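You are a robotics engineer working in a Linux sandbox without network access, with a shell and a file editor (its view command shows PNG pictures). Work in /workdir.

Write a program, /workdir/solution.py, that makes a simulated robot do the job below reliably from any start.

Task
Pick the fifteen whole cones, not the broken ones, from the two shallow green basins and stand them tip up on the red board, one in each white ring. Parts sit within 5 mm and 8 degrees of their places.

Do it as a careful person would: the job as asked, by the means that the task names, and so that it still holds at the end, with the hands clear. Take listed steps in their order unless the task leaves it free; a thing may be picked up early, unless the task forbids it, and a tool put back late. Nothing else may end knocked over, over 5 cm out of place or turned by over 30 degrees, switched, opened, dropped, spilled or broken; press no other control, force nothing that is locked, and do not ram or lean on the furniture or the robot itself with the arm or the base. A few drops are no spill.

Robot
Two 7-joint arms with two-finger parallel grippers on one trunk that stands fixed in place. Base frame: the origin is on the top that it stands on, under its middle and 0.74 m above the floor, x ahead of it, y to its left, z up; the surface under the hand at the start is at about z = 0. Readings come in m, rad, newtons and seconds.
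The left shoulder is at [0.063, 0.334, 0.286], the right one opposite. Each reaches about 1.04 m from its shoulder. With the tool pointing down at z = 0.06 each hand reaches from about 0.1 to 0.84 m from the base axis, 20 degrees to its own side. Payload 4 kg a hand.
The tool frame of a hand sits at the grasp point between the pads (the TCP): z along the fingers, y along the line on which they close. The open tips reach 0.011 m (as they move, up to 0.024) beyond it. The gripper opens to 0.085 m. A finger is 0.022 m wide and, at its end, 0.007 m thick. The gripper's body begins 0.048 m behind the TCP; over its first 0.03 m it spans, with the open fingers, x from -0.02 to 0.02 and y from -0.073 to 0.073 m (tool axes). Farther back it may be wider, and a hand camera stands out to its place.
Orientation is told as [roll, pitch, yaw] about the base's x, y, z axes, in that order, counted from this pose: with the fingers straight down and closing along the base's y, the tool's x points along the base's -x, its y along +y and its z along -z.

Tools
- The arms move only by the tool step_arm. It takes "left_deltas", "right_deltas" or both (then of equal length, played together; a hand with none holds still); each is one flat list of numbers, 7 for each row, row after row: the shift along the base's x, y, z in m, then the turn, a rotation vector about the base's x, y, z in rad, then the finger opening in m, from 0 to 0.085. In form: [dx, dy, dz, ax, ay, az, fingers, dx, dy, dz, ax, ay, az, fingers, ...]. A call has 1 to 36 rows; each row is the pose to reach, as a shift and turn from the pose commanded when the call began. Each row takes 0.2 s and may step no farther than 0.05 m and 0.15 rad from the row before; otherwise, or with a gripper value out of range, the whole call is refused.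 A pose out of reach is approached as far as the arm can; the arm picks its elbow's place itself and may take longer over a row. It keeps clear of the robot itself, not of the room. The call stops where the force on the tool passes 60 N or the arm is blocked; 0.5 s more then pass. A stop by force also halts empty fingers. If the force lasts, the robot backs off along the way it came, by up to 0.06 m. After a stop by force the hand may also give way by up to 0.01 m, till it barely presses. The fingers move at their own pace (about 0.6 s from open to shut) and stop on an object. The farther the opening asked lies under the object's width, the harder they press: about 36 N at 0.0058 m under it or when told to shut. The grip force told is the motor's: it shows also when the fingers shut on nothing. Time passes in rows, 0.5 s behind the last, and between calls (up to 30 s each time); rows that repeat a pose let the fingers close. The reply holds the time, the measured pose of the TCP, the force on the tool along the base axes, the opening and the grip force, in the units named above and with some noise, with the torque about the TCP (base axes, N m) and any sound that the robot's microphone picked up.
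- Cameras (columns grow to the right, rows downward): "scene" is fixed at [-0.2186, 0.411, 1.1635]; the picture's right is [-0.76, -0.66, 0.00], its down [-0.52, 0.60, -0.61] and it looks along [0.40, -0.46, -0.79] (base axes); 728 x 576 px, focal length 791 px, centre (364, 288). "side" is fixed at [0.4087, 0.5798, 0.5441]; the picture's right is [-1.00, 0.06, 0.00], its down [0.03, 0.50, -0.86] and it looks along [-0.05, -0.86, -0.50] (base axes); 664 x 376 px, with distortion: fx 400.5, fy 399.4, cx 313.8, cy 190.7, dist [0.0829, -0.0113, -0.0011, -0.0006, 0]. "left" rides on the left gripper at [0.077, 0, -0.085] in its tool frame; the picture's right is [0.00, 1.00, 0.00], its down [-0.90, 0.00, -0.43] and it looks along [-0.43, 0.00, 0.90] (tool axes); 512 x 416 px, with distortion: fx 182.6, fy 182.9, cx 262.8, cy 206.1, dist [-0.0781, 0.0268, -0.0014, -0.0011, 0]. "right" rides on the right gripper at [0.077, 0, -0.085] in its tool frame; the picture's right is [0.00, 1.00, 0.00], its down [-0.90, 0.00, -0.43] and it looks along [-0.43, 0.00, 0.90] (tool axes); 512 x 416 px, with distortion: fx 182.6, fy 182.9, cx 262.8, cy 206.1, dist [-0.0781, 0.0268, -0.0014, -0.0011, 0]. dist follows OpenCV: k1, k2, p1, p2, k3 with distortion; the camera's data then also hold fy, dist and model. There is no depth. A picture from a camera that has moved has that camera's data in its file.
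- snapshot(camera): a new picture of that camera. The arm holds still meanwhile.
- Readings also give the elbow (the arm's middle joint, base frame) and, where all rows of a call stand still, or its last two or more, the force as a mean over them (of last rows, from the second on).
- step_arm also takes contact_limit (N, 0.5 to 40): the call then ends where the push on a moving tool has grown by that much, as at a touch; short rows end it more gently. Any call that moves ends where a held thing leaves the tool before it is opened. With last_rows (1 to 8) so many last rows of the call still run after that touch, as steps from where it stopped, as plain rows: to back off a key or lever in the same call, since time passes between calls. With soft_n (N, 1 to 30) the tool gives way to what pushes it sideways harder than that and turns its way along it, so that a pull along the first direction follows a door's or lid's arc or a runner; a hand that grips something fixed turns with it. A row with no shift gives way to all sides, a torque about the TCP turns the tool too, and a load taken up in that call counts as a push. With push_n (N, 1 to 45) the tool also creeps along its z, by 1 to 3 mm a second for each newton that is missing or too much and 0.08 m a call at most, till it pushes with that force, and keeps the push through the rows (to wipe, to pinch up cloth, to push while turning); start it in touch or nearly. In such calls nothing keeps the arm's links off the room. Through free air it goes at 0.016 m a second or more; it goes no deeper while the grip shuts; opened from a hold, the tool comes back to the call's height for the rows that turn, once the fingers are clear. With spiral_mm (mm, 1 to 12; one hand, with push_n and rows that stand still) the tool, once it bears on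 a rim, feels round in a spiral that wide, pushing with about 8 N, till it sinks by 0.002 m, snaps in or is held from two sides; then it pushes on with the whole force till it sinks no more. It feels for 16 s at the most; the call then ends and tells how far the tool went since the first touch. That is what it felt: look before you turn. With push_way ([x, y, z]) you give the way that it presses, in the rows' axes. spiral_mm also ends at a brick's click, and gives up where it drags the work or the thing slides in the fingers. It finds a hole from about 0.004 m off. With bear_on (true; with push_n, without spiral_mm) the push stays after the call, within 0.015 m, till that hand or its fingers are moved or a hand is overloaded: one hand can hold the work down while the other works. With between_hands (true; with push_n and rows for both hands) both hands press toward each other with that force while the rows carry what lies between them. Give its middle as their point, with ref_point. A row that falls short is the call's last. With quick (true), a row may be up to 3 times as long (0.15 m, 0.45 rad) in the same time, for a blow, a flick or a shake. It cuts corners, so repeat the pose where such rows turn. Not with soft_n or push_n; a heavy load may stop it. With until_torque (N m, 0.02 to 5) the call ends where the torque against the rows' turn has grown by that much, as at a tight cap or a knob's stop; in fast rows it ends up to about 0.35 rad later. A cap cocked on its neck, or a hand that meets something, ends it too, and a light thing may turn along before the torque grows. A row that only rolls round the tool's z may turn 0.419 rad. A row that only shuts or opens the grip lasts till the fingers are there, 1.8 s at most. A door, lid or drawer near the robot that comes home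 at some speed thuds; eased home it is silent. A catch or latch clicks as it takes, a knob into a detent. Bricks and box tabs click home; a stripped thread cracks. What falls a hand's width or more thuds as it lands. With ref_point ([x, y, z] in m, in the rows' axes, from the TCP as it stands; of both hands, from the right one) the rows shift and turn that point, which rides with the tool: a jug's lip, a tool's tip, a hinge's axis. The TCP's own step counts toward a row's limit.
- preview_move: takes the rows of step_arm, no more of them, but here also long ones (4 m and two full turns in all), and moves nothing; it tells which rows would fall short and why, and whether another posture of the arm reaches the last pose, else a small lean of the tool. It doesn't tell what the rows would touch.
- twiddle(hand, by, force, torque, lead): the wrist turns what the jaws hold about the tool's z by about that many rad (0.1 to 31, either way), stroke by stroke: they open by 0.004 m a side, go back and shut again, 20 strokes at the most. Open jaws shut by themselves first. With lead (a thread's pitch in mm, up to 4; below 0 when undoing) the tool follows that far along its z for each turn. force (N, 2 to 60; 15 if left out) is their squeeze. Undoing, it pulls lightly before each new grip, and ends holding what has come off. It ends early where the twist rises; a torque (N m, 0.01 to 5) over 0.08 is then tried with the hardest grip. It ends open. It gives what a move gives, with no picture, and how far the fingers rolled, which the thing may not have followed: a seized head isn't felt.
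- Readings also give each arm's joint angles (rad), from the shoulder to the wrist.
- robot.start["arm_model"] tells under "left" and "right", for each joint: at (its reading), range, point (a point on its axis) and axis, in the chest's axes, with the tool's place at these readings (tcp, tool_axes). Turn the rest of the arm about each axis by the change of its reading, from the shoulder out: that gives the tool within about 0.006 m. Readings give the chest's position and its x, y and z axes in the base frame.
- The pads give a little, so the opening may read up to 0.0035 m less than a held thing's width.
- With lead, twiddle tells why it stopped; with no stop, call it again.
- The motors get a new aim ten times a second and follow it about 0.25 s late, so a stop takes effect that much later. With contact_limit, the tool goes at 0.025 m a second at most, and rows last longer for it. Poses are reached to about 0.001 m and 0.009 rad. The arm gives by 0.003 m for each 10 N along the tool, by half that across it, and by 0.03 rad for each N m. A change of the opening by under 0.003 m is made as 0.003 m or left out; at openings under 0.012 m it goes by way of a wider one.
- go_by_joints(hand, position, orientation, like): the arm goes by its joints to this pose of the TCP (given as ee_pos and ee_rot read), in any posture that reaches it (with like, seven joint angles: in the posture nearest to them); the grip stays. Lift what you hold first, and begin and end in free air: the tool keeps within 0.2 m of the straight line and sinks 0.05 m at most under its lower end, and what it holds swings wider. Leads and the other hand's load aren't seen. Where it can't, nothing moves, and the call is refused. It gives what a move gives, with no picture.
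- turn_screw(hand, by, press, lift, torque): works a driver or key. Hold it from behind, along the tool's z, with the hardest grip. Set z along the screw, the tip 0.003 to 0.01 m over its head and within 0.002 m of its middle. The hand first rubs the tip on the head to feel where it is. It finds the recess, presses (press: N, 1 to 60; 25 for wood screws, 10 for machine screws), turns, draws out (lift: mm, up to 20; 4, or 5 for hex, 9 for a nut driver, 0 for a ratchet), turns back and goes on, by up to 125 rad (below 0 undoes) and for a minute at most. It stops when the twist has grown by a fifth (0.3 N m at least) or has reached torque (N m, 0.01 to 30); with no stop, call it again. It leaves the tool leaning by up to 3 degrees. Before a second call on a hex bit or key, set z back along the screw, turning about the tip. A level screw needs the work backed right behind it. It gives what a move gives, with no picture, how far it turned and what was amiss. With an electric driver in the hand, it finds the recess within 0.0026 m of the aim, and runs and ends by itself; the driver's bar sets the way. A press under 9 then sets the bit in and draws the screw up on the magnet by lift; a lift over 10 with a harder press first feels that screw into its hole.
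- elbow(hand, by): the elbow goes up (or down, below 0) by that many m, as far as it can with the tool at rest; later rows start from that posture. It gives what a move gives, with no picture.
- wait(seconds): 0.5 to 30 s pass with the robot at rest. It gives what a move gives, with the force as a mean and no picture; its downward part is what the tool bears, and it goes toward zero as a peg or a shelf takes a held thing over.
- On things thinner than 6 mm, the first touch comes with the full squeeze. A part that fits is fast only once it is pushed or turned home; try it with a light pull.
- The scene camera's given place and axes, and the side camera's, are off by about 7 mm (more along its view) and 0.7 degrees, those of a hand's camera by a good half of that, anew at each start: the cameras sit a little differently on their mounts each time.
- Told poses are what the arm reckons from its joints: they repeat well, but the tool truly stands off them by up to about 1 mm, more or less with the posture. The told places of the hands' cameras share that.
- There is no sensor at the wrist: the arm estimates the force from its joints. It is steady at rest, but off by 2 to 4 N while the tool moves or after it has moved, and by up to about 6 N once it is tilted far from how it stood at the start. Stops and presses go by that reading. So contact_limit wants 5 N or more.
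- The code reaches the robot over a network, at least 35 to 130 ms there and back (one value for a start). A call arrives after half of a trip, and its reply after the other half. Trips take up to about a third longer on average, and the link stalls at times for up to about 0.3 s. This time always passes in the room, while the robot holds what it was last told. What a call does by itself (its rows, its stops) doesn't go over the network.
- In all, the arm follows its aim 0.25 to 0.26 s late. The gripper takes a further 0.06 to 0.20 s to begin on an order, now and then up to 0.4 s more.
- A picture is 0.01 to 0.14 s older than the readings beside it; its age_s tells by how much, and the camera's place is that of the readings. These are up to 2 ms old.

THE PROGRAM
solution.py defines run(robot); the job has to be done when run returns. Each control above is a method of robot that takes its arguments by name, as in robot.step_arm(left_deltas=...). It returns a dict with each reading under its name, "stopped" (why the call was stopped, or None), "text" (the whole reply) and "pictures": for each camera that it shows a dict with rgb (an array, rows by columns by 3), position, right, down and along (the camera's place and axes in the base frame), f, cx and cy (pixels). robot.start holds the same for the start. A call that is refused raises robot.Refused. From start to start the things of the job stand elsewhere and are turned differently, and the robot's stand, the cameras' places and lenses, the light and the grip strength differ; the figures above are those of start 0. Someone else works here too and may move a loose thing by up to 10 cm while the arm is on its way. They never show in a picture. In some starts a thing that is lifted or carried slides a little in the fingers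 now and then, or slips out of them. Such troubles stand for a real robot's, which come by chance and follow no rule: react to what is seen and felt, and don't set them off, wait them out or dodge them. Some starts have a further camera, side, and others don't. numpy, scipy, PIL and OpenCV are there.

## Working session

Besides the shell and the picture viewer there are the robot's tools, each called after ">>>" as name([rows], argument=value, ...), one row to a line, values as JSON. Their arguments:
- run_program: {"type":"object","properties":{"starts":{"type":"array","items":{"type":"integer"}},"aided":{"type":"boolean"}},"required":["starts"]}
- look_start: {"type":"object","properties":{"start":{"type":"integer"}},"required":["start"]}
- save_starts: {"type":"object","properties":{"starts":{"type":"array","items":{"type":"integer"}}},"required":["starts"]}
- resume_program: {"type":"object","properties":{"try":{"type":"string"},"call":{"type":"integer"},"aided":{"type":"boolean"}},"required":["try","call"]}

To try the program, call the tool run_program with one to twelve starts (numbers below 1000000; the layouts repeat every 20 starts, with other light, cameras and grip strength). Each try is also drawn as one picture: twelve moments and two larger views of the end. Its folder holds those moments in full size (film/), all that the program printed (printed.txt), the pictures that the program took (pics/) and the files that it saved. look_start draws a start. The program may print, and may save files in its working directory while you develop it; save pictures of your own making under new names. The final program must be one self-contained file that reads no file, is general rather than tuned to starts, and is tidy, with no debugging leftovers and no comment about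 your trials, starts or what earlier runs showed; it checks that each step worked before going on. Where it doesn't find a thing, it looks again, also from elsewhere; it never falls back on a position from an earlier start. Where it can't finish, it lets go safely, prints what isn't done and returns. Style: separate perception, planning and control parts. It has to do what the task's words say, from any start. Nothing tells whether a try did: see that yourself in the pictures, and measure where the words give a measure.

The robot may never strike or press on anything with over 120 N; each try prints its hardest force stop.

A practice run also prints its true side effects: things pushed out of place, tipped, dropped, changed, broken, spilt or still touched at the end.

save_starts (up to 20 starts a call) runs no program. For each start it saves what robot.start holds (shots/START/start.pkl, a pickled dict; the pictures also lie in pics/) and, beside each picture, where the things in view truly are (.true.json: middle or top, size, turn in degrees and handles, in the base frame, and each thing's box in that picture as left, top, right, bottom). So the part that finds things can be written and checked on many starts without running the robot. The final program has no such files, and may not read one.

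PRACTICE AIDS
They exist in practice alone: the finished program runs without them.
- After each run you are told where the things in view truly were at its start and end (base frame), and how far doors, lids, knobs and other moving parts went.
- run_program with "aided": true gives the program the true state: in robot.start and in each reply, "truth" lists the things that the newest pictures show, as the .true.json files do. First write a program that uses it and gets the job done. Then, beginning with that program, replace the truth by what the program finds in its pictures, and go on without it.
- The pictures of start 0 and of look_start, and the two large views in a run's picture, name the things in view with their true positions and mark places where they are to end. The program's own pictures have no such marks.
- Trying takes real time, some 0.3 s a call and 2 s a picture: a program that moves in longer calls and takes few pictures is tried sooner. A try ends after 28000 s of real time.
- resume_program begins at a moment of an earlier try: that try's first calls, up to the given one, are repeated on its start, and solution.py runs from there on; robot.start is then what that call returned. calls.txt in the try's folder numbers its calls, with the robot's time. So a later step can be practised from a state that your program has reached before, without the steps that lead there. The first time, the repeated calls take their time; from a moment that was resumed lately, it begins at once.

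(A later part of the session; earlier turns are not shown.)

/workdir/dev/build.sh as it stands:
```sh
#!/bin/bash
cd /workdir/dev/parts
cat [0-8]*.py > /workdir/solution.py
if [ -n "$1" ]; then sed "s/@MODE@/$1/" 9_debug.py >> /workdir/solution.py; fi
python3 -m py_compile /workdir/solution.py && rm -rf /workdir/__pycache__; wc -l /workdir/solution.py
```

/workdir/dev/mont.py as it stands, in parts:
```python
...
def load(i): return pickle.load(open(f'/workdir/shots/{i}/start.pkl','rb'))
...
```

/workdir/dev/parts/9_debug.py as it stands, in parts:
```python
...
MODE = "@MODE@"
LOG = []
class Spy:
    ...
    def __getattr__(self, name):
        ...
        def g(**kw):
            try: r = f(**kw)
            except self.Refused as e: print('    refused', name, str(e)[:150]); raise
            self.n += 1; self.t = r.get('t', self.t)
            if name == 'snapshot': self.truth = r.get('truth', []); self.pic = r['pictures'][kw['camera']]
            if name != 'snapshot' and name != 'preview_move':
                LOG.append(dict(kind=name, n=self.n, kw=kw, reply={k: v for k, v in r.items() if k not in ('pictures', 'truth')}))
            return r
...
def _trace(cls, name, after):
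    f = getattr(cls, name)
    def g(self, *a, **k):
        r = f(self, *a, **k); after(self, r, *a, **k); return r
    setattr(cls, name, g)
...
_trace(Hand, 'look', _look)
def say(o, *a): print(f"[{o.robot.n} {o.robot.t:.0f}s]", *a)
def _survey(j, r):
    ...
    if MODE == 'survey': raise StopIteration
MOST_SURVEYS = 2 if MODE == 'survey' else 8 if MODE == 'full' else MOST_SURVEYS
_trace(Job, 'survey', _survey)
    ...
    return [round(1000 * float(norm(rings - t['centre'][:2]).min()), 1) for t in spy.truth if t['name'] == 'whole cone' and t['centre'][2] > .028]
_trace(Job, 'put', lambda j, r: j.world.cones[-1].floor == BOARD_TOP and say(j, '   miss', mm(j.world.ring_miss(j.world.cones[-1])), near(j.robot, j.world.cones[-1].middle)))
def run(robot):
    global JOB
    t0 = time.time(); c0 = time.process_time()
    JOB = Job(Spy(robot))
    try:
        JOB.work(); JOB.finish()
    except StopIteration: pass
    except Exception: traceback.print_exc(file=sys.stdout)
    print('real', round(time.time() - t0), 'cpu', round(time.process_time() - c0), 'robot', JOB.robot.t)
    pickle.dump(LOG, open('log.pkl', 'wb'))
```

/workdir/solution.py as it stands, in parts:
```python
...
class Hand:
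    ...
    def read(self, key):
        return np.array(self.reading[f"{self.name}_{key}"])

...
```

```bash
cd /workdir/dev/parts; python3 - <<'E'
s=open('9_debug.py').read()
s=s.replace("except self.Refused as e: print('    refused', name, str(e)[:150]); raise","except self.Refused as e:\n                say0('    refused', name, str(e)[-60:]); LOG.append(dict(kind='refused', n=self.n, kw=kw, text=str(e))); raise")
s=s.replace("            if name == 'snapshot':","            if r.get('stopped') and ('contact_limit' not in kw or 'left the' in r['stopped']): say0(f'[{self.n}] STOP', name, r['stopped'])\n            if r.get('sound') or 'sound' in r.get('text', '').lower(): say0(f'[{self.n}] SOUND', r.get('sound'), [l for l in r['text'].split('\\n') if 'ound' in l])\n            if name == 'snapshot':",1)
s=s.replace('''def say(o, *a): print(f"[{o.robot.n} {o.robot.t:.0f}s]", *a)''','''TRACE = open('trace.txt', 'w')
_print = print
def say0(*a): _print(*a, file=TRACE, flush=True)
def print(*a, **k): say0('##', *a); _print(f'[{JOB.robot.n}]', *a)
def say(o, *a): say0(f"[{o.robot.n} {o.robot.t:.0f}s]", *a)''')
s=s.replace("_trace(Job, 'put', lambda j, r: j.world","_trace(Job, 'change_hands', lambda j, r: say(j, 'HAND', j.hand.name))\n_trace(Job, 'put', lambda j, r, *a: j.world")
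s=s.replace("MOST_SURVEYS = 2 if MODE == 'survey' else 8 if MODE == 'full' else MOST_SURVEYS","MOST_SURVEYS = 2 if MODE == 'survey' else 12 if MODE == 'full' else MOST_SURVEYS")
s=s.replace("except Exception: traceback.print_exc(file=sys.stdout)","except Exception: print(traceback.format_exc())")
s=s.replace("'robot', JOB.robot.t)","'robot', JOB.robot.t, 'moves', JOB.moves)")
open('9_debug.py','w').write(s)
E
cd /workdir; dev/build.sh full; tail -45 solution.py | cut -c1-170; grep -m3 -i -n "sound" -r runs/011_start0/calls.txt; python3 - <<'E'
import pickle
L=pickle.load(open('/workdir/runs/011_start0/log.pkl','rb'))
ks=set()
for e in L:
    if 'reply' in e: ks|=set(e['reply'])
print(ks)
E
```

```text
1512 /workdir/solution.py
    if not T: return ''
    t = min(T, key=lambda t: norm(t['centre'] - p)); return f"err {mm(p - t['centre'])} {t['name'][0]} tilt {t['tilt']}"
def _look(h, v):
    p = dict(h.robot.pic); p['rgb'] = cv2.imencode('.png', p['rgb'])[1]
    LOG.append(dict(kind='look', n=h.robot.n, hand=h.name, pic=p, pose=h.pose, width=h.width, load=h.grip and (h.grip.cone.hull() - h.grip.pose[:3]) @ tool_axes(h.grip.po
                    truth=h.robot.truth, world=dump(JOB.world), by=[f.name for f in traceback.extract_stack()[-6:-2]]))
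def dump(w):
    return dict(board=w.board and (w.board.centre, w.board.yaw), basins=list(w.basins), leaflet=w.leaflet, wall=w.wall,
                cones=[(c.spot, c.floor, c.standing, c.yaw, c.whole) for c in w.cones])
_trace(Hand, 'look', _look)
TRACE = open('trace.txt', 'w')
_print = print
def say0(*a): _print(*a, file=TRACE, flush=True)
def print(*a, **k): say0('##', *a); _print(f'[{JOB.robot.n}]', *a)
def say(o, *a): say0(f"[{o.robot.n} {o.robot.t:.0f}s]", *a)
def _survey(j, r):
    w = j.world; LOG.append(dict(kind='world', n=j.robot.n, world=dump(w), q={h.name: h.q for h in (j.hand, j.idle)}, hand=j.hand.name))
    say(j, 'survey', mm(w.board.centre), round(w.board.yaw / DEG, 1), mm(w.basins).tolist(), round(w.leaflet, 3), 'whole', sum(c.whole for c in w.cones),
        'broken', sum(not c.whole for c in w.cones), 'standing', sum(c.standing for c in w.cones), [float(mm(w.ring_miss(c))) for c in w.cones if c.standing])
    if MODE == 'survey': raise StopIteration
MOST_SURVEYS = 2 if MODE == 'survey' else 12 if MODE == 'full' else MOST_SURVEYS
_trace(Job, 'survey', _survey)
_trace(Job, 'calibrate', lambda j, r: say(j, 'mount', j.hand.name, mm(j.hand.mount), j.hand.grey.round()))
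def _close(h, r, g):
    say(h, h.name[0], 'pick', 'S' if g.cone.standing else 'R' if g.upright else 'T', mm(g.cone.middle[:2]), (g.pose[3:] / DEG).round(),
        'w', mm(g.width), mm(h.width), h.read('finger_force'), near(h.robot, g.cone.middle))
_trace(Hand, 'close_on', _close)
_trace(Hand, 'sink', lambda h, r, goal, beyond=0: beyond and say(h, '   down', mm(goal[:2]), (goal[3:] / DEG).round(), mm(r), 'w', mm(h.width), h.read('finger_force'), h.
def true_miss(spy):
    B = [t for t in spy.truth if t['name'] == 'ring board']
    if not B: return None
    rings = Board(np.array(B[0]['centre'][:2]), B[0]['yaw'] * DEG).rings
    return [round(1000 * float(norm(rings - t['centre'][:2]).min()), 1) for t in spy.truth if t['name'] == 'whole cone' and t['centre'][2] > .028]
_trace(Job, 'change_hands', lambda j, r: say(j, 'HAND', j.hand.name))
_trace(Job, 'put', lambda j, r, *a: j.world.cones[-1].floor == BOARD_TOP and say(j, '   miss', mm(j.world.ring_miss(j.world.cones[-1])), near(j.robot, j.world.cones[-1].m
def run(robot):
    global JOB
    t0 = time.time(); c0 = time.process_time()
    JOB = Job(Spy(robot))
    try:
        JOB.work(); JOB.finish()
    except StopIteration: pass
    except Exception: print(traceback.format_exc())
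    print('real', round(time.time() - t0), 'cpu', round(time.process_time() - c0), 'robot', JOB.robot.t, 'moves', JOB.moves)
    pickle.dump(LOG, open('log.pkl', 'wb'))
{'stopped in row 14 (right hand)', 'text', 'left_joint angles', 'left_ee_pos', "left joints allow a turn about the tool's z of", 'left_grip_width', 'left_wrist_force', 'stopped in row 14 (left hand)', 'left_ee_rot', 'stopped in row 15 (right hand)', 'left_elbow', 'right_elbow', "right joints allow a turn about the tool's z of", 't', 'right_ee_pos', 'right_mean force', 'right_joint angles', 'stopped in row 1 (right hand)', 'right_wrist_force', 'chest position', 'right_moment', 'right_grip_width', 'stopped in row 16 (right hand)', 'left_finger_force', 'stopped in row 4 (right hand)', 'right_ee_rot', 'left_moment', 'right_finger_force', 'left_mean force', 'chest axes', 'stopped'}
```

>>> run_program(starts=[30,31,32,33,34,35,36,37,38,39,41,42], aided=true)

```text
start 30: the program ran to its end; ended at 12 s after 5 calls; force stops 0; side effects: none; picture: runs/012_start30/film.png
truly, at the start (base frame, m): whole cone middle [0.258, 0.157, 0.01], turned -69.0 degrees; whole cone middle [0.25, 0.037, 0.01], turned -100.0 degrees; whole cone middle [0.315, 0.059, 0.01], turned 7.0 degrees; whole cone middle [0.333, 0.008, 0.01], turned 20.0 degrees; whole cone middle [0.321, 0.121, 0.01], turned 135.0 degrees; whole cone middle [0.317, 0.183, 0.01], turned -1.0 degrees; whole cone middle [0.376, 0.14, 0.01], turned -84.0 degrees; whole cone middle [0.387, 0.065, 0.01], turned 57.0 degrees; whole cone middle [0.33, -0.458, 0.01], turned -59.0 degrees; whole cone middle [0.286, -0.493, 0.01], turned 149.0 degrees; whole cone middle [0.305, -0.598, 0.01], turned 39.0 degrees; whole cone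 middle [0.348, -0.534, 0.01], turned 65.0 degrees; whole cone middle [0.414, -0.58, 0.01], turned 130.0 degrees; whole cone middle [0.39, -0.467, 0.01], turned -107.0 degrees; whole cone middle [0.36, -0.614, 0.01], turned 63.0 degrees; cone leaflet middle [0.658, -0.219, 0.133], turned -87.0 degrees
truly, at the end (base frame, m): whole cone middle [0.258, 0.157, 0.01], turned -69.0 degrees; whole cone middle [0.25, 0.037, 0.01], turned -100.0 degrees; whole cone middle [0.315, 0.059, 0.01], turned 7.0 degrees; whole cone middle [0.333, 0.008, 0.01], turned 20.0 degrees; whole cone middle [0.321, 0.121, 0.01], turned 135.0 degrees; whole cone middle [0.317, 0.183, 0.01], turned -1.0 degrees; whole cone middle [0.376, 0.14, 0.01], turned -84.0 degrees; whole cone middle [0.387, 0.065, 0.01], turned 57.0 degrees; whole cone middle [0.33, -0.458, 0.01], turned -59.0 degrees; whole cone middle [0.286, -0.493, 0.01], turned 149.0 degrees; whole cone middle [0.305, -0.598, 0.01], turned 39.0 degrees; whole cone middle [0.348, -0.534, 0.01], turned 65.0 degrees; whole cone middle [0.414, -0.58, 0.01], turned 130.0 degrees; whole cone middle [0.39, -0.467, 0.01], turned -107.0 degrees; whole cone middle [0.36, -0.614, 0.01], turned 63.0 degrees; ring board middle [0.345, -0.21, 0.006], turned -90.0 degrees
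[5] Traceback (most recent call last):
  File "solution.py", line 1508, in run
    JOB.work(); JOB.finish()
    ~~~~~~~~^^
  File "solution.py", line 1407, in work
    self.survey()
    ~~~~~~~~~~~^^
  File "solution.py", line 1463, in g
    r = f(self, *a, **k); after(self, r, *a, **k); return r
  File "solution.py", line 1246, in survey
    self.search()
    ~~~~~~~~~~~^^
  File "solution.py", line 1201, in search
    view = self.view_of((0.32, middle + shift), 0.38, np.array([0, 0.3, -0.3, np.pi]))
  File "solution.py", line 1182, in view_of
    return self.hand.look()
           ~~~~~~~~~~~~~~^^
  File "solution.py", line 1463, in g
    r = f(self, *a, **k); after(self, r, *a, **k); return r
  File "solution.py", line 1045, in look
    self.mount = told_mount(picture, self.pose)
                                     ^^^^^^^^^
  File "solution.py", line 1030, in pose
    axes = Rotation.from_euler("xyz", self.read("ee_rot")).as_matrix() @ TOLD_ZERO
                                      ~~~~~~~~~^^^^^^^^^^
  File "solution.py", line 1026, in read
    return np.array(self.reading[f"{self.name}_{key}"])
                    ~~~~~~~~~~~~^^^^^^^^^^^^^^^^^^^^^^
KeyError: 'right_ee_rot'

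[5] real 6 cpu 0 robot 12.3 moves 0

start 31: the program ran to its end; ended at 11 s after 4 calls; force stops 0; side effects: none; picture: runs/012_start31/film.png
truly, at the start (base frame, m): whole cone middle [0.23, 0.058, 0.01], turned -78.0 degrees; whole cone middle [0.204, -0.059, 0.01], turned -108.0 degrees; whole cone middle [0.272, -0.047, 0.01], turned -2.0 degrees; whole cone middle [0.282, -0.1, 0.01], turned 11.0 degrees; whole cone middle [0.287, 0.013, 0.01], turned 127.0 degrees; whole cone middle [0.292, 0.074, 0.01], turned -10.0 degrees; whole cone middle [0.344, 0.024, 0.01], turned -93.0 degrees; whole cone middle [0.344, -0.052, 0.01], turned 48.0 degrees; whole cone middle [0.258, -0.533, 0.01], turned -47.0 degrees; whole cone middle [0.222, -0.575, 0.01], turned 161.0 degrees; whole cone middle [0.263, -0.675, 0.01], turned 51.0 degrees; whole cone middle [0.292, -0.602, 0.01], turned 77.0 degrees; whole cone middle [0.366, -0.634, 0.01], turned 142.0 degrees; whole cone middle [0.319, -0.528, 0.01], turned -95.0 degrees; whole cone middle [0.32, -0.678, 0.01], turned 75.0 degrees; broken cone middle [0.225, -0.64, 0.012], turned 53.0 degrees
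truly, at the end (base frame, m): whole cone middle [0.23, 0.058, 0.01], turned -78.0 degrees; whole cone middle [0.204, -0.059, 0.01], turned -108.0 degrees; whole cone middle [0.272, -0.047, 0.01], turned -2.0 degrees; whole cone middle [0.282, -0.1, 0.01], turned 11.0 degrees; whole cone middle [0.287, 0.013, 0.01], turned 127.0 degrees; whole cone middle [0.292, 0.074, 0.01], turned -10.0 degrees; whole cone middle [0.344, 0.024, 0.01], turned -93.0 degrees; whole cone middle [0.344, -0.052, 0.01], turned 48.0 degrees; whole cone middle [0.258, -0.533, 0.01], turned -47.0 degrees; whole cone middle [0.222, -0.575, 0.01], turned 161.0 degrees; whole cone middle [0.263, -0.675, 0.01], turned 51.0 degrees; whole cone middle [0.292, -0.602, 0.01], turned 77.0 degrees; whole cone middle [0.366, -0.634, 0.01], turned 142.0 degrees; whole cone middle [0.319, -0.528, 0.01], turned -95.0 degrees; whole cone middle [0.32, -0.678, 0.01], turned 75.0 degrees; ring board middle [0.345, -0.31, 0.006], turned -90.0 degrees
[4] Traceback (most recent call last):
  File "solution.py", line 1508, in run
    JOB.work(); JOB.finish()
    ~~~~~~~~^^
  File "solution.py", line 1407, in work
    self.survey()
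    ~~~~~~~~~~~^^
  File "solution.py", line 1463, in g
    r = f(self, *a, **k); after(self, r, *a, **k); return r
  File "solution.py", line 1246, in survey
    self.search()
    ~~~~~~~~~~~^^
  File "solution.py", line 1201, in search
    view = self.view_of((0.32, middle + shift), 0.38, np.array([0, 0.3, -0.3, np.pi]))
  File "solution.py", line 1182, in view_of
    return self.hand.look()
           ~~~~~~~~~~~~~~^^
  File "solution.py", line 1463, in g
    r = f(self, *a, **k); after(self, r, *a, **k); return r
  File "solution.py", line 1045, in look
    self.mount = told_mount(picture, self.pose)
                                     ^^^^^^^^^
  File "solution.py", line 1030, in pose
    axes = Rotation.from_euler("xyz", self.read("ee_rot")).as_matrix() @ TOLD_ZERO
                                      ~~~~~~~~~^^^^^^^^^^
  File "solution.py", line 1026, in read
    return np.array(self.reading[f"{self.name}_{key}"])
                    ~~~~~~~~~~~~^^^^^^^^^^^^^^^^^^^^^^
KeyError: 'right_ee_rot'

[4] real 6 cpu 0 robot 10.6 moves 0

start 32: the program ran to its end; ended at 11 s after 4 calls; force stops 0; side effects: none; picture: runs/012_start32/film.png
truly, at the start (base frame, m): whole cone middle [0.228, 0.086, 0.01], turned -96.0 degrees; whole cone middle [0.168, -0.017, 0.01], turned -126.0 degrees; whole cone middle [0.236, -0.027, 0.01], turned -20.0 degrees; whole cone middle [0.229, -0.081, 0.01], turned -6.0 degrees; whole cone middle [0.269, 0.025, 0.01], turned 109.0 degrees; whole cone middle [0.292, 0.083, 0.01], turned -28.0 degrees; whole cone middle [0.327, 0.018, 0.01], turned -111.0 degrees; whole cone middle [0.303, -0.054, 0.01], turned 30.0 degrees; whole cone middle [0.243, -0.537, 0.01], turned -36.0 degrees; whole cone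 middle [0.216, -0.585, 0.01], turned 172.0 degrees; whole cone middle [0.274, -0.675, 0.01], turned 62.0 degrees; whole cone middle [0.289, -0.599, 0.01], turned 88.0 degrees; whole cone middle [0.368, -0.616, 0.01], turned 153.0 degrees; whole cone middle [0.302, -0.521, 0.01], turned -85.0 degrees; whole cone middle [0.331, -0.668, 0.01], turned 86.0 degrees; shallow basin middle [0.243, 0.009, 0.021], turned 78.0 degrees
truly, at the end (base frame, m): whole cone middle [0.228, 0.086, 0.01], turned -96.0 degrees; whole cone middle [0.168, -0.017, 0.01], turned -126.0 degrees; whole cone middle [0.236, -0.027, 0.01], turned -20.0 degrees; whole cone middle [0.229, -0.081, 0.01], turned -6.0 degrees; whole cone middle [0.269, 0.025, 0.01], turned 109.0 degrees; whole cone middle [0.292, 0.083, 0.01], turned -28.0 degrees; whole cone middle [0.327, 0.018, 0.01], turned -111.0 degrees; whole cone middle [0.303, -0.054, 0.01], turned 30.0 degrees; whole cone middle [0.243, -0.537, 0.01], turned -36.0 degrees; whole cone middle [0.216, -0.585, 0.01], turned 172.0 degrees; whole cone middle [0.274, -0.675, 0.01], turned 62.0 degrees; whole cone middle [0.289, -0.599, 0.01], turned 88.0 degrees; whole cone middle [0.368, -0.616, 0.01], turned 153.0 degrees; whole cone middle [0.302, -0.521, 0.01], turned -85.0 degrees; whole cone middle [0.331, -0.668, 0.01], turned 86.0 degrees; ring board middle [0.345, -0.31, 0.006], turned -90.0 degrees
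[4] Traceback (most recent call last):
  File "solution.py", line 1508, in run
    JOB.work(); JOB.finish()
    ~~~~~~~~^^
  File "solution.py", line 1407, in work
    self.survey()
    ~~~~~~~~~~~^^
  File "solution.py", line 1463, in g
    r = f(self, *a, **k); after(self, r, *a, **k); return r
  File "solution.py", line 1246, in survey
    self.search()
    ~~~~~~~~~~~^^
  File "solution.py", line 1201, in search
    view = self.view_of((0.32, middle + shift), 0.38, np.array([0, 0.3, -0.3, np.pi]))
  File "solution.py", line 1182, in view_of
    return self.hand.look()
           ~~~~~~~~~~~~~~^^
  File "solution.py", line 1463, in g
    r = f(self, *a, **k); after(self, r, *a, **k); return r
  File "solution.py", line 1045, in look
    self.mount = told_mount(picture, self.pose)
                                     ^^^^^^^^^
  File "solution.py", line 1030, in pose
    axes = Rotation.from_euler("xyz", self.read("ee_rot")).as_matrix() @ TOLD_ZERO
                                      ~~~~~~~~~^^^^^^^^^^
  File "solution.py", line 1026, in read
    return np.array(self.reading[f"{self.name}_{key}"])
                    ~~~~~~~~~~~~^^^^^^^^^^^^^^^^^^^^^^
KeyError: 'right_ee_rot'

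[4] real 5 cpu 0 robot 11.2 moves 0

start 33: the program ran to its end; ended at 10 s after 4 calls; force stops 0; side effects: none; picture: runs/012_start33/film.png
truly, at the start (base frame, m): whole cone middle [0.273, 0.138, 0.01], turned -112.0 degrees; whole cone middle [0.186, 0.055, 0.01], turned -142.0 degrees; whole cone middle [0.249, 0.027, 0.01], turned -36.0 degrees; whole cone middle [0.229, -0.023, 0.01], turned -22.0 degrees; whole cone middle [0.295, 0.069, 0.01], turned 93.0 degrees; whole cone middle [0.333, 0.118, 0.01], turned -44.0 degrees; whole cone middle [0.349, 0.046, 0.01], turned -126.0 degrees; whole cone middle [0.307, -0.017, 0.01], turned 15.0 degrees; whole cone middle [0.286, -0.541, 0.01], turned -20.0 degrees; whole cone middle [0.273, -0.595, 0.01], turned -172.0 degrees; whole cone middle [0.354, -0.666, 0.01], turned 78.0 degrees; whole cone middle [0.347, -0.588, 0.01], turned 104.0 degrees; whole cone middle [0.428, -0.583, 0.01], turned 169.0 degrees; whole cone middle [0.338, -0.51, 0.01], turned -69.0 degrees; whole cone middle [0.406, -0.644, 0.01], turned 101.0 degrees; broken cone middle [0.393, -0.52, 0.012], turned 90.0 degrees
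truly, at the end (base frame, m): whole cone middle [0.273, 0.138, 0.01], turned -112.0 degrees; whole cone middle [0.186, 0.055, 0.01], turned -142.0 degrees; whole cone middle [0.249, 0.027, 0.01], turned -36.0 degrees; whole cone middle [0.229, -0.023, 0.01], turned -22.0 degrees; whole cone middle [0.295, 0.069, 0.01], turned 93.0 degrees; whole cone middle [0.333, 0.118, 0.01], turned -44.0 degrees; whole cone middle [0.349, 0.046, 0.01], turned -126.0 degrees; whole cone middle [0.307, -0.017, 0.01], turned 15.0 degrees; whole cone middle [0.286, -0.541, 0.01], turned -20.0 degrees; whole cone middle [0.273, -0.595, 0.01], turned -172.0 degrees; whole cone middle [0.354, -0.666, 0.01], turned 78.0 degrees; whole cone middle [0.347, -0.588, 0.01], turned 104.0 degrees; whole cone middle [0.428, -0.583, 0.01], turned 169.0 degrees; whole cone middle [0.338, -0.51, 0.01], turned -69.0 degrees; whole cone middle [0.406, -0.644, 0.01], turned 101.0 degrees; ring board middle [0.345, -0.26, 0.006], turned -90.0 degrees
[4] Traceback (most recent call last):
  File "solution.py", line 1508, in run
    JOB.work(); JOB.finish()
    ~~~~~~~~^^
  File "solution.py", line 1407, in work
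    self.survey()
    ~~~~~~~~~~~^^
  File "solution.py", line 1463, in g
    r = f(self, *a, **k); after(self, r, *a, **k); return r
  File "solution.py", line 1246, in survey
    self.search()
    ~~~~~~~~~~~^^
  File "solution.py", line 1201, in search
    view = self.view_of((0.32, middle + shift), 0.38, np.array([0, 0.3, -0.3, np.pi]))
  File "solution.py", line 1182, in view_of
    return self.hand.look()
           ~~~~~~~~~~~~~~^^
  File "solution.py", line 1463, in g
    r = f(self, *a, **k); after(self, r, *a, **k); return r
  File "solution.py", line 1045, in look
    self.mount = told_mount(picture, self.pose)
                                     ^^^^^^^^^
  File "solution.py", line 1030, in pose
    axes = Rotation.from_euler("xyz", self.read("ee_rot")).as_matrix() @ TOLD_ZERO
                                      ~~~~~~~~~^^^^^^^^^^
  File "solution.py", line 1026, in read
    return np.array(self.reading[f"{self.name}_{key}"])
                    ~~~~~~~~~~~~^^^^^^^^^^^^^^^^^^^^^^
KeyError: 'right_ee_rot'

[4] real 5 cpu 0 robot 9.6 moves 0

start 34: the program ran to its end; ended at 12 s after 5 calls; force stops 0; side effects: none; picture: runs/012_start34/film.png
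truly, at the start (base frame, m): whole cone middle [0.277, 0.127, 0.01], turned -79.0 degrees; whole cone middle [0.25, 0.01, 0.01], turned -109.0 degrees; whole cone middle [0.318, 0.021, 0.01], turned -3.0 degrees; whole cone middle [0.327, -0.032, 0.01], turned 11.0 degrees; whole cone middle [0.334, 0.081, 0.01], turned 126.0 degrees; whole cone middle [0.339, 0.142, 0.01], turned -11.0 degrees; whole cone middle [0.391, 0.091, 0.01], turned -93.0 degrees; whole cone middle [0.39, 0.015, 0.01], turned 47.0 degrees; whole cone middle [0.279, -0.504, 0.01], turned -41.0 degrees; whole cone middle [0.247, -0.55, 0.01], turned 167.0 degrees; whole cone middle [0.299, -0.645, 0.01], turned 57.0 degrees; whole cone middle [0.32, -0.57, 0.01], turned 83.0 degrees; whole cone middle [0.397, -0.593, 0.01], turned 148.0 degrees; whole cone middle [0.339, -0.493, 0.01], turned -89.0 degrees; whole cone middle [0.356, -0.642, 0.01], turned 81.0 degrees; cone leaflet middle [0.615, -0.267, 0.133], turned -88.0 degrees
truly, at the end (base frame, m): whole cone middle [0.277, 0.127, 0.01], turned -79.0 degrees; whole cone middle [0.25, 0.01, 0.01], turned -109.0 degrees; whole cone middle [0.318, 0.021, 0.01], turned -3.0 degrees; whole cone middle [0.327, -0.032, 0.01], turned 11.0 degrees; whole cone middle [0.334, 0.081, 0.01], turned 126.0 degrees; whole cone middle [0.339, 0.142, 0.01], turned -11.0 degrees; whole cone middle [0.391, 0.091, 0.01], turned -93.0 degrees; whole cone middle [0.39, 0.015, 0.01], turned 47.0 degrees; whole cone middle [0.279, -0.504, 0.01], turned -41.0 degrees; whole cone middle [0.247, -0.55, 0.01], turned 167.0 degrees; whole cone middle [0.299, -0.645, 0.01], turned 57.0 degrees; whole cone middle [0.32, -0.57, 0.01], turned 83.0 degrees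; whole cone middle [0.397, -0.593, 0.01], turned 148.0 degrees; whole cone middle [0.339, -0.493, 0.01], turned -89.0 degrees; whole cone middle [0.356, -0.642, 0.01], turned 81.0 degrees; ring board middle [0.295, -0.26, 0.006], turned -90.0 degrees
[5] Traceback (most recent call last):
  File "solution.py", line 1508, in run
    JOB.work(); JOB.finish()
    ~~~~~~~~^^
  File "solution.py", line 1407, in work
    self.survey()
    ~~~~~~~~~~~^^
  File "solution.py", line 1463, in g
    r = f(self, *a, **k); after(self, r, *a, **k); return r
  File "solution.py", line 1246, in survey
    self.search()
    ~~~~~~~~~~~^^
  File "solution.py", line 1201, in search
    view = self.view_of((0.32, middle + shift), 0.38, np.array([0, 0.3, -0.3, np.pi]))
  File "solution.py", line 1182, in view_of
    return self.hand.look()
           ~~~~~~~~~~~~~~^^
  File "solution.py", line 1463, in g
    r = f(self, *a, **k); after(self, r, *a, **k); return r
  File "solution.py", line 1045, in look
    self.mount = told_mount(picture, self.pose)
                                     ^^^^^^^^^
  File "solution.py", line 1030, in pose
    axes = Rotation.from_euler("xyz", self.read("ee_rot")).as_matrix() @ TOLD_ZERO
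                                      ~~~~~~~~~^^^^^^^^^^
  File "solution.py", line 1026, in read
    return np.array(self.reading[f"{self.name}_{key}"])
                    ~~~~~~~~~~~~^^^^^^^^^^^^^^^^^^^^^^
KeyError: 'right_ee_rot'

[5] real 6 cpu 0 robot 11.9 moves 0

start 35: the program ran to its end; ended at 12 s after 4 calls; force stops 0; side effects: none; picture: runs/012_start35/film.png
truly, at the start (base frame, m): whole cone middle [0.265, 0.03, 0.01], turned -108.0 degrees; whole cone middle [0.185, -0.059, 0.01], turned -138.0 degrees; whole cone middle [0.249, -0.082, 0.01], turned -32.0 degrees; whole cone middle [0.232, -0.134, 0.01], turned -18.0 degrees; whole cone middle [0.292, -0.038, 0.01], turned 97.0 degrees; whole cone middle [0.327, 0.013, 0.01], turned -40.0 degrees; whole cone middle [0.348, -0.057, 0.01], turned -123.0 degrees; whole cone middle [0.31, -0.122, 0.01], turned 18.0 degrees; whole cone middle [0.162, -0.624, 0.01], turned -18.0 degrees; whole cone middle [0.15, -0.678, 0.01], turned -170.0 degrees; whole cone middle [0.234, -0.746, 0.01], turned 80.0 degrees; whole cone middle [0.225, -0.669, 0.01], turned 106.0 degrees; whole cone middle [0.305, -0.661, 0.01], turned 171.0 degrees; whole cone middle [0.213, -0.591, 0.01], turned -67.0 degrees; whole cone middle [0.285, -0.722, 0.01], turned 104.0 degrees; broken cone middle [0.184, -0.734, 0.012], turned 82.0 degrees
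truly, at the end (base frame, m): whole cone middle [0.265, 0.03, 0.01], turned -108.0 degrees; whole cone middle [0.185, -0.059, 0.01], turned -138.0 degrees; whole cone middle [0.249, -0.082, 0.01], turned -32.0 degrees; whole cone middle [0.232, -0.134, 0.01], turned -18.0 degrees; whole cone middle [0.292, -0.038, 0.01], turned 97.0 degrees; whole cone middle [0.327, 0.013, 0.01], turned -40.0 degrees; whole cone middle [0.348, -0.057, 0.01], turned -123.0 degrees; whole cone middle [0.31, -0.122, 0.01], turned 18.0 degrees; whole cone middle [0.162, -0.624, 0.01], turned -18.0 degrees; whole cone middle [0.15, -0.678, 0.01], turned -170.0 degrees; whole cone middle [0.234, -0.746, 0.01], turned 80.0 degrees; whole cone middle [0.225, -0.669, 0.01], turned 106.0 degrees; whole cone middle [0.305, -0.661, 0.01], turned 171.0 degrees; whole cone middle [0.213, -0.591, 0.01], turned -67.0 degrees; whole cone middle [0.285, -0.722, 0.01], turned 104.0 degrees; ring board middle [0.295, -0.36, 0.006], turned -90.0 degrees
[4] Traceback (most recent call last):
  File "solution.py", line 1508, in run
    JOB.work(); JOB.finish()
    ~~~~~~~~^^
  File "solution.py", line 1407, in work
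    self.survey()
    ~~~~~~~~~~~^^
  File "solution.py", line 1463, in g
    r = f(self, *a, **k); after(self, r, *a, **k); return r
  File "solution.py", line 1246, in survey
    self.search()
    ~~~~~~~~~~~^^
  File "solution.py", line 1201, in search
    view = self.view_of((0.32, middle + shift), 0.38, np.array([0, 0.3, -0.3, np.pi]))
  File "solution.py", line 1182, in view_of
    return self.hand.look()
           ~~~~~~~~~~~~~~^^
  File "solution.py", line 1463, in g
    r = f(self, *a, **k); after(self, r, *a, **k); return r
  File "solution.py", line 1045, in look
    self.mount = told_mount(picture, self.pose)
                                     ^^^^^^^^^
  File "solution.py", line 1030, in pose
    axes = Rotation.from_euler("xyz", self.read("ee_rot")).as_matrix() @ TOLD_ZERO
                                      ~~~~~~~~~^^^^^^^^^^
  File "solution.py", line 1026, in read
    return np.array(self.reading[f"{self.name}_{key}"])
                    ~~~~~~~~~~~~^^^^^^^^^^^^^^^^^^^^^^
KeyError: 'right_ee_rot'

[4] real 6 cpu 0 robot 11.6 moves 0

start 36: the program ran to its end; ended at 9 s after 4 calls; force stops 0; side effects: none; picture: runs/012_start36/film.png
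truly, at the start (base frame, m): whole cone middle [0.234, -0.009, 0.01], turned -75.0 degrees; whole cone middle [0.214, -0.127, 0.01], turned -105.0 degrees; whole cone middle [0.281, -0.112, 0.01], turned 1.0 degrees; whole cone middle [0.294, -0.164, 0.01], turned 14.0 degrees; whole cone middle [0.293, -0.051, 0.01], turned 130.0 degrees; whole cone middle [0.295, 0.011, 0.01], turned -7.0 degrees; whole cone middle [0.35, -0.037, 0.01], turned -90.0 degrees; whole cone middle [0.354, -0.113, 0.01], turned 51.0 degrees; whole cone middle [0.186, -0.61, 0.01], turned -21.0 degrees; whole cone middle [0.172, -0.664, 0.01], turned -173.0 degrees; whole cone middle [0.252, -0.735, 0.01], turned 77.0 degrees; whole cone middle [0.246, -0.658, 0.01], turned 103.0 degrees; whole cone middle [0.327, -0.654, 0.01], turned 168.0 degrees; whole cone middle [0.239, -0.579, 0.01], turned -70.0 degrees; whole cone middle [0.304, -0.714, 0.01], turned 100.0 degrees; broken cone middle [0.203, -0.721, 0.012], turned 79.0 degrees
truly, at the end (base frame, m): whole cone middle [0.234, -0.009, 0.01], turned -75.0 degrees; whole cone middle [0.214, -0.127, 0.01], turned -105.0 degrees; whole cone middle [0.281, -0.112, 0.01], turned 1.0 degrees; whole cone middle [0.294, -0.164, 0.01], turned 14.0 degrees; whole cone middle [0.293, -0.051, 0.01], turned 130.0 degrees; whole cone middle [0.295, 0.011, 0.01], turned -7.0 degrees; whole cone middle [0.35, -0.037, 0.01], turned -90.0 degrees; whole cone middle [0.354, -0.113, 0.01], turned 51.0 degrees; whole cone middle [0.186, -0.61, 0.01], turned -21.0 degrees; whole cone middle [0.172, -0.664, 0.01], turned -173.0 degrees; whole cone middle [0.252, -0.735, 0.01], turned 77.0 degrees; whole cone middle [0.246, -0.658, 0.01], turned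 103.0 degrees; whole cone middle [0.327, -0.654, 0.01], turned 168.0 degrees; whole cone middle [0.239, -0.579, 0.01], turned -70.0 degrees; whole cone middle [0.304, -0.714, 0.01], turned 100.0 degrees; shallow basin middle [0.275, -0.076, 0.021], turned 99.0 degrees
[4] Traceback (most recent call last):
  File "solution.py", line 1508, in run
    JOB.work(); JOB.finish()
    ~~~~~~~~^^
  File "solution.py", line 1407, in work
    self.survey()
    ~~~~~~~~~~~^^
  File "solution.py", line 1463, in g
    r = f(self, *a, **k); after(self, r, *a, **k); return r
  File "solution.py", line 1246, in survey
    self.search()
    ~~~~~~~~~~~^^
  File "solution.py", line 1201, in search
    view = self.view_of((0.32, middle + shift), 0.38, np.array([0, 0.3, -0.3, np.pi]))
  File "solution.py", line 1182, in view_of
    return self.hand.look()
           ~~~~~~~~~~~~~~^^
  File "solution.py", line 1463, in g
    r = f(self, *a, **k); after(self, r, *a, **k); return r
  File "solution.py", line 1045, in look
    self.mount = told_mount(picture, self.pose)
                                     ^^^^^^^^^
  File "solution.py", line 1030, in pose
    axes = Rotation.from_euler("xyz", self.read("ee_rot")).as_matrix() @ TOLD_ZERO
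                                      ~~~~~~~~~^^^^^^^^^^
  File "solution.py", line 1026, in read
    return np.array(self.reading[f"{self.name}_{key}"])
                    ~~~~~~~~~~~~^^^^^^^^^^^^^^^^^^^^^^
KeyError: 'right_ee_rot'

[4] real 5 cpu 0 robot 9.1 moves 0

start 37: the program ran to its end; ended at 9 s after 4 calls; force stops 0; side effects: none; picture: runs/012_start37/film.png
truly, at the start (base frame, m): whole cone middle [0.251, 0.131, 0.01], turned -72.0 degrees; whole cone middle [0.238, 0.011, 0.01], turned -102.0 degrees; whole cone middle [0.304, 0.031, 0.01], turned 4.0 degrees; whole cone middle [0.32, -0.021, 0.01], turned 18.0 degrees; whole cone middle [0.313, 0.092, 0.01], turned 133.0 degrees; whole cone middle [0.31, 0.154, 0.01], turned -4.0 degrees; whole cone middle [0.368, 0.109, 0.01], turned -86.0 degrees; whole cone middle [0.376, 0.034, 0.01], turned 54.0 degrees; whole cone middle [0.257, -0.524, 0.01], turned -42.0 degrees; whole cone middle [0.224, -0.569, 0.01], turned 166.0 degrees; whole cone middle [0.273, -0.665, 0.01], turned 56.0 degrees; whole cone middle [0.296, -0.59, 0.01], turned 82.0 degrees; whole cone middle [0.372, -0.615, 0.01], turned 147.0 degrees; whole cone middle [0.317, -0.514, 0.01], turned -90.0 degrees; whole cone middle [0.33, -0.664, 0.01], turned 80.0 degrees; shallow basin middle [0.295, 0.066, 0.021], turned 103.0 degrees
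truly, at the end (base frame, m): whole cone middle [0.251, 0.131, 0.01], turned -72.0 degrees; whole cone middle [0.238, 0.011, 0.01], turned -102.0 degrees; whole cone middle [0.304, 0.031, 0.01], turned 4.0 degrees; whole cone middle [0.32, -0.021, 0.01], turned 18.0 degrees; whole cone middle [0.313, 0.092, 0.01], turned 133.0 degrees; whole cone middle [0.31, 0.154, 0.01], turned -4.0 degrees; whole cone middle [0.368, 0.109, 0.01], turned -86.0 degrees; whole cone middle [0.376, 0.034, 0.01], turned 54.0 degrees; whole cone middle [0.257, -0.524, 0.01], turned -42.0 degrees; whole cone middle [0.224, -0.569, 0.01], turned 166.0 degrees; whole cone middle [0.273, -0.665, 0.01], turned 56.0 degrees; whole cone middle [0.296, -0.59, 0.01], turned 82.0 degrees; whole cone middle [0.372, -0.615, 0.01], turned 147.0 degrees; whole cone middle [0.317, -0.514, 0.01], turned -90.0 degrees; whole cone middle [0.33, -0.664, 0.01], turned 80.0 degrees; ring board middle [0.295, -0.26, 0.006], turned -90.0 degrees
[4] Traceback (most recent call last):
  File "solution.py", line 1508, in run
    JOB.work(); JOB.finish()
    ~~~~~~~~^^
  File "solution.py", line 1407, in work
    self.survey()
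    ~~~~~~~~~~~^^
  File "solution.py", line 1463, in g
    r = f(self, *a, **k); after(self, r, *a, **k); return r
  File "solution.py", line 1246, in survey
    self.search()
    ~~~~~~~~~~~^^
  File "solution.py", line 1201, in search
    view = self.view_of((0.32, middle + shift), 0.38, np.array([0, 0.3, -0.3, np.pi]))
  File "solution.py", line 1182, in view_of
    return self.hand.look()
           ~~~~~~~~~~~~~~^^
  File "solution.py", line 1463, in g
    r = f(self, *a, **k); after(self, r, *a, **k); return r
  File "solution.py", line 1045, in look
    self.mount = told_mount(picture, self.pose)
                                     ^^^^^^^^^
  File "solution.py", line 1030, in pose
    axes = Rotation.from_euler("xyz", self.read("ee_rot")).as_matrix() @ TOLD_ZERO
                                      ~~~~~~~~~^^^^^^^^^^
  File "solution.py", line 1026, in read
    return np.array(self.reading[f"{self.name}_{key}"])
                    ~~~~~~~~~~~~^^^^^^^^^^^^^^^^^^^^^^
KeyError: 'right_ee_rot'

[4] real 4 cpu 0 robot 8.7 moves 0

start 38: the program ran to its end; ended at 10 s after 4 calls; force stops 0; side effects: none; picture: runs/012_start38/film.png
truly, at the start (base frame, m): whole cone middle [0.212, 0.119, 0.01], turned -64.0 degrees; whole cone middle [0.215, -0.001, 0.01], turned -95.0 degrees; whole cone middle [0.278, 0.027, 0.01], turned 12.0 degrees; whole cone middle [0.3, -0.022, 0.01], turned 25.0 degrees; whole cone middle [0.278, 0.089, 0.01], turned 140.0 degrees; whole cone middle [0.268, 0.15, 0.01], turned 4.0 degrees; whole cone middle [0.331, 0.113, 0.01], turned -79.0 degrees; whole cone middle [0.349, 0.039, 0.01], turned 62.0 degrees; whole cone middle [0.291, -0.55, 0.01], turned -11.0 degrees; whole cone middle [0.288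, -0.606, 0.01], turned -163.0 degrees; whole cone middle [0.379, -0.662, 0.01], turned 88.0 degrees; whole cone middle [0.36, -0.586, 0.01], turned 113.0 degrees; whole cone middle [0.438, -0.568, 0.01], turned 179.0 degrees; whole cone middle [0.337, -0.511, 0.01], turned -59.0 degrees; whole cone middle [0.427, -0.631, 0.01], turned 111.0 degrees; cone leaflet middle [0.593, -0.142, 0.133], turned -89.0 degrees
truly, at the end (base frame, m): whole cone middle [0.212, 0.119, 0.01], turned -64.0 degrees; whole cone middle [0.215, -0.001, 0.01], turned -95.0 degrees; whole cone middle [0.278, 0.027, 0.01], turned 12.0 degrees; whole cone middle [0.3, -0.022, 0.01], turned 25.0 degrees; whole cone middle [0.278, 0.089, 0.01], turned 140.0 degrees; whole cone middle [0.268, 0.15, 0.01], turned 4.0 degrees; whole cone middle [0.331, 0.113, 0.01], turned -79.0 degrees; whole cone middle [0.349, 0.039, 0.01], turned 62.0 degrees; whole cone middle [0.291, -0.55, 0.01], turned -11.0 degrees; whole cone middle [0.288, -0.606, 0.01], turned -163.0 degrees; whole cone middle [0.379, -0.662, 0.01], turned 88.0 degrees; whole cone middle [0.36, -0.586, 0.01], turned 113.0 degrees; whole cone middle [0.438, -0.568, 0.01], turned 179.0 degrees; whole cone middle [0.337, -0.511, 0.01], turned -59.0 degrees; whole cone middle [0.427, -0.631, 0.01], turned 111.0 degrees; ring board middle [0.295, -0.26, 0.006], turned -90.0 degrees
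[4] Traceback (most recent call last):
  File "solution.py", line 1508, in run
    JOB.work(); JOB.finish()
    ~~~~~~~~^^
  File "solution.py", line 1407, in work
    self.survey()
    ~~~~~~~~~~~^^
  File "solution.py", line 1463, in g
    r = f(self, *a, **k); after(self, r, *a, **k); return r
  File "solution.py", line 1246, in survey
    self.search()
    ~~~~~~~~~~~^^
  File "solution.py", line 1201, in search
    view = self.view_of((0.32, middle + shift), 0.38, np.array([0, 0.3, -0.3, np.pi]))
  File "solution.py", line 1182, in view_of
    return self.hand.look()
           ~~~~~~~~~~~~~~^^
  File "solution.py", line 1463, in g
    r = f(self, *a, **k); after(self, r, *a, **k); return r
  File "solution.py", line 1045, in look
    self.mount = told_mount(picture, self.pose)
                                     ^^^^^^^^^
  File "solution.py", line 1030, in pose
    axes = Rotation.from_euler("xyz", self.read("ee_rot")).as_matrix() @ TOLD_ZERO
                                      ~~~~~~~~~^^^^^^^^^^
  File "solution.py", line 1026, in read
    return np.array(self.reading[f"{self.name}_{key}"])
                    ~~~~~~~~~~~~^^^^^^^^^^^^^^^^^^^^^^
KeyError: 'right_ee_rot'

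[4] real 6 cpu 0 robot 9.7 moves 0

start 39: the program ran to its end; ended at 5 s after 4 calls; force stops 0; side effects: none; picture: runs/012_start39/film.png
truly, at the start (base frame, m): whole cone middle [0.245, 0.296, 0.01], turned -70.0 degrees; whole cone middle [0.237, 0.177, 0.01], turned -100.0 degrees; whole cone middle [0.302, 0.199, 0.01], turned 6.0 degrees; whole cone middle [0.32, 0.148, 0.01], turned 20.0 degrees; whole cone middle [0.308, 0.26, 0.01], turned 135.0 degrees; whole cone middle [0.304, 0.322, 0.01], turned -2.0 degrees; whole cone middle [0.363, 0.279, 0.01], turned -84.0 degrees; whole cone middle [0.374, 0.204, 0.01], turned 57.0 degrees; whole cone middle [0.309, -0.313, 0.01], turned -52.0 degrees; whole cone middle [0.27, -0.352, 0.01], turned 156.0 degrees; whole cone middle [0.302, -0.455, 0.01], turned 46.0 degrees; whole cone middle [0.337, -0.385, 0.01], turned 72.0 degrees; whole cone middle [0.408, -0.423, 0.01], turned 137.0 degrees; whole cone middle [0.37, -0.314, 0.01], turned -100.0 degrees; whole cone middle [0.358, -0.463, 0.01], turned 70.0 degrees; broken cone middle [0.411, -0.351, 0.012], turned 59.0 degrees
truly, at the end (base frame, m): whole cone middle [0.245, 0.296, 0.01], turned -70.0 degrees; whole cone middle [0.237, 0.177, 0.01], turned -100.0 degrees; whole cone middle [0.302, 0.199, 0.01], turned 6.0 degrees; whole cone middle [0.32, 0.148, 0.01], turned 20.0 degrees; whole cone middle [0.308, 0.26, 0.01], turned 135.0 degrees; whole cone middle [0.304, 0.322, 0.01], turned -2.0 degrees; whole cone middle [0.363, 0.279, 0.01], turned -84.0 degrees; whole cone middle [0.374, 0.204, 0.01], turned 57.0 degrees; whole cone middle [0.309, -0.313, 0.01], turned -52.0 degrees; whole cone middle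 [0.27, -0.352, 0.01], turned 156.0 degrees; whole cone middle [0.302, -0.455, 0.01], turned 46.0 degrees; whole cone middle [0.337, -0.385, 0.01], turned 72.0 degrees; whole cone middle [0.408, -0.423, 0.01], turned 137.0 degrees; whole cone middle [0.37, -0.314, 0.01], turned -100.0 degrees; whole cone middle [0.358, -0.463, 0.01], turned 70.0 degrees; broken cone middle [0.411, -0.351, 0.012], turned 59.0 degrees
[4] Traceback (most recent call last):
  File "solution.py", line 1508, in run
    JOB.work(); JOB.finish()
    ~~~~~~~~^^
  File "solution.py", line 1407, in work
    self.survey()
    ~~~~~~~~~~~^^
  File "solution.py", line 1463, in g
    r = f(self, *a, **k); after(self, r, *a, **k); return r
  File "solution.py", line 1246, in survey
    self.search()
    ~~~~~~~~~~~^^
  File "solution.py", line 1201, in search
    view = self.view_of((0.32, middle + shift), 0.38, np.array([0, 0.3, -0.3, np.pi]))
  File "solution.py", line 1182, in view_of
    return self.hand.look()
           ~~~~~~~~~~~~~~^^
  File "solution.py", line 1463, in g
    r = f(self, *a, **k); after(self, r, *a, **k); return r
  File "solution.py", line 1045, in look
    self.mount = told_mount(picture, self.pose)
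                                     ^^^^^^^^^
  File "solution.py", line 1030, in pose
    axes = Rotation.from_euler("xyz", self.read("ee_rot")).as_matrix() @ TOLD_ZERO
                                      ~~~~~~~~~^^^^^^^^^^
  File "solution.py", line 1026, in read
    return np.array(self.reading[f"{self.name}_{key}"])
                    ~~~~~~~~~~~~^^^^^^^^^^^^^^^^^^^^^^
KeyError: 'right_ee_rot'

[4] real 3 cpu 0 robot 5.3 moves 0

start 41: the program ran to its end; ended at 9 s after 4 calls; force stops 0; side effects: none; picture: runs/012_start41/film.png
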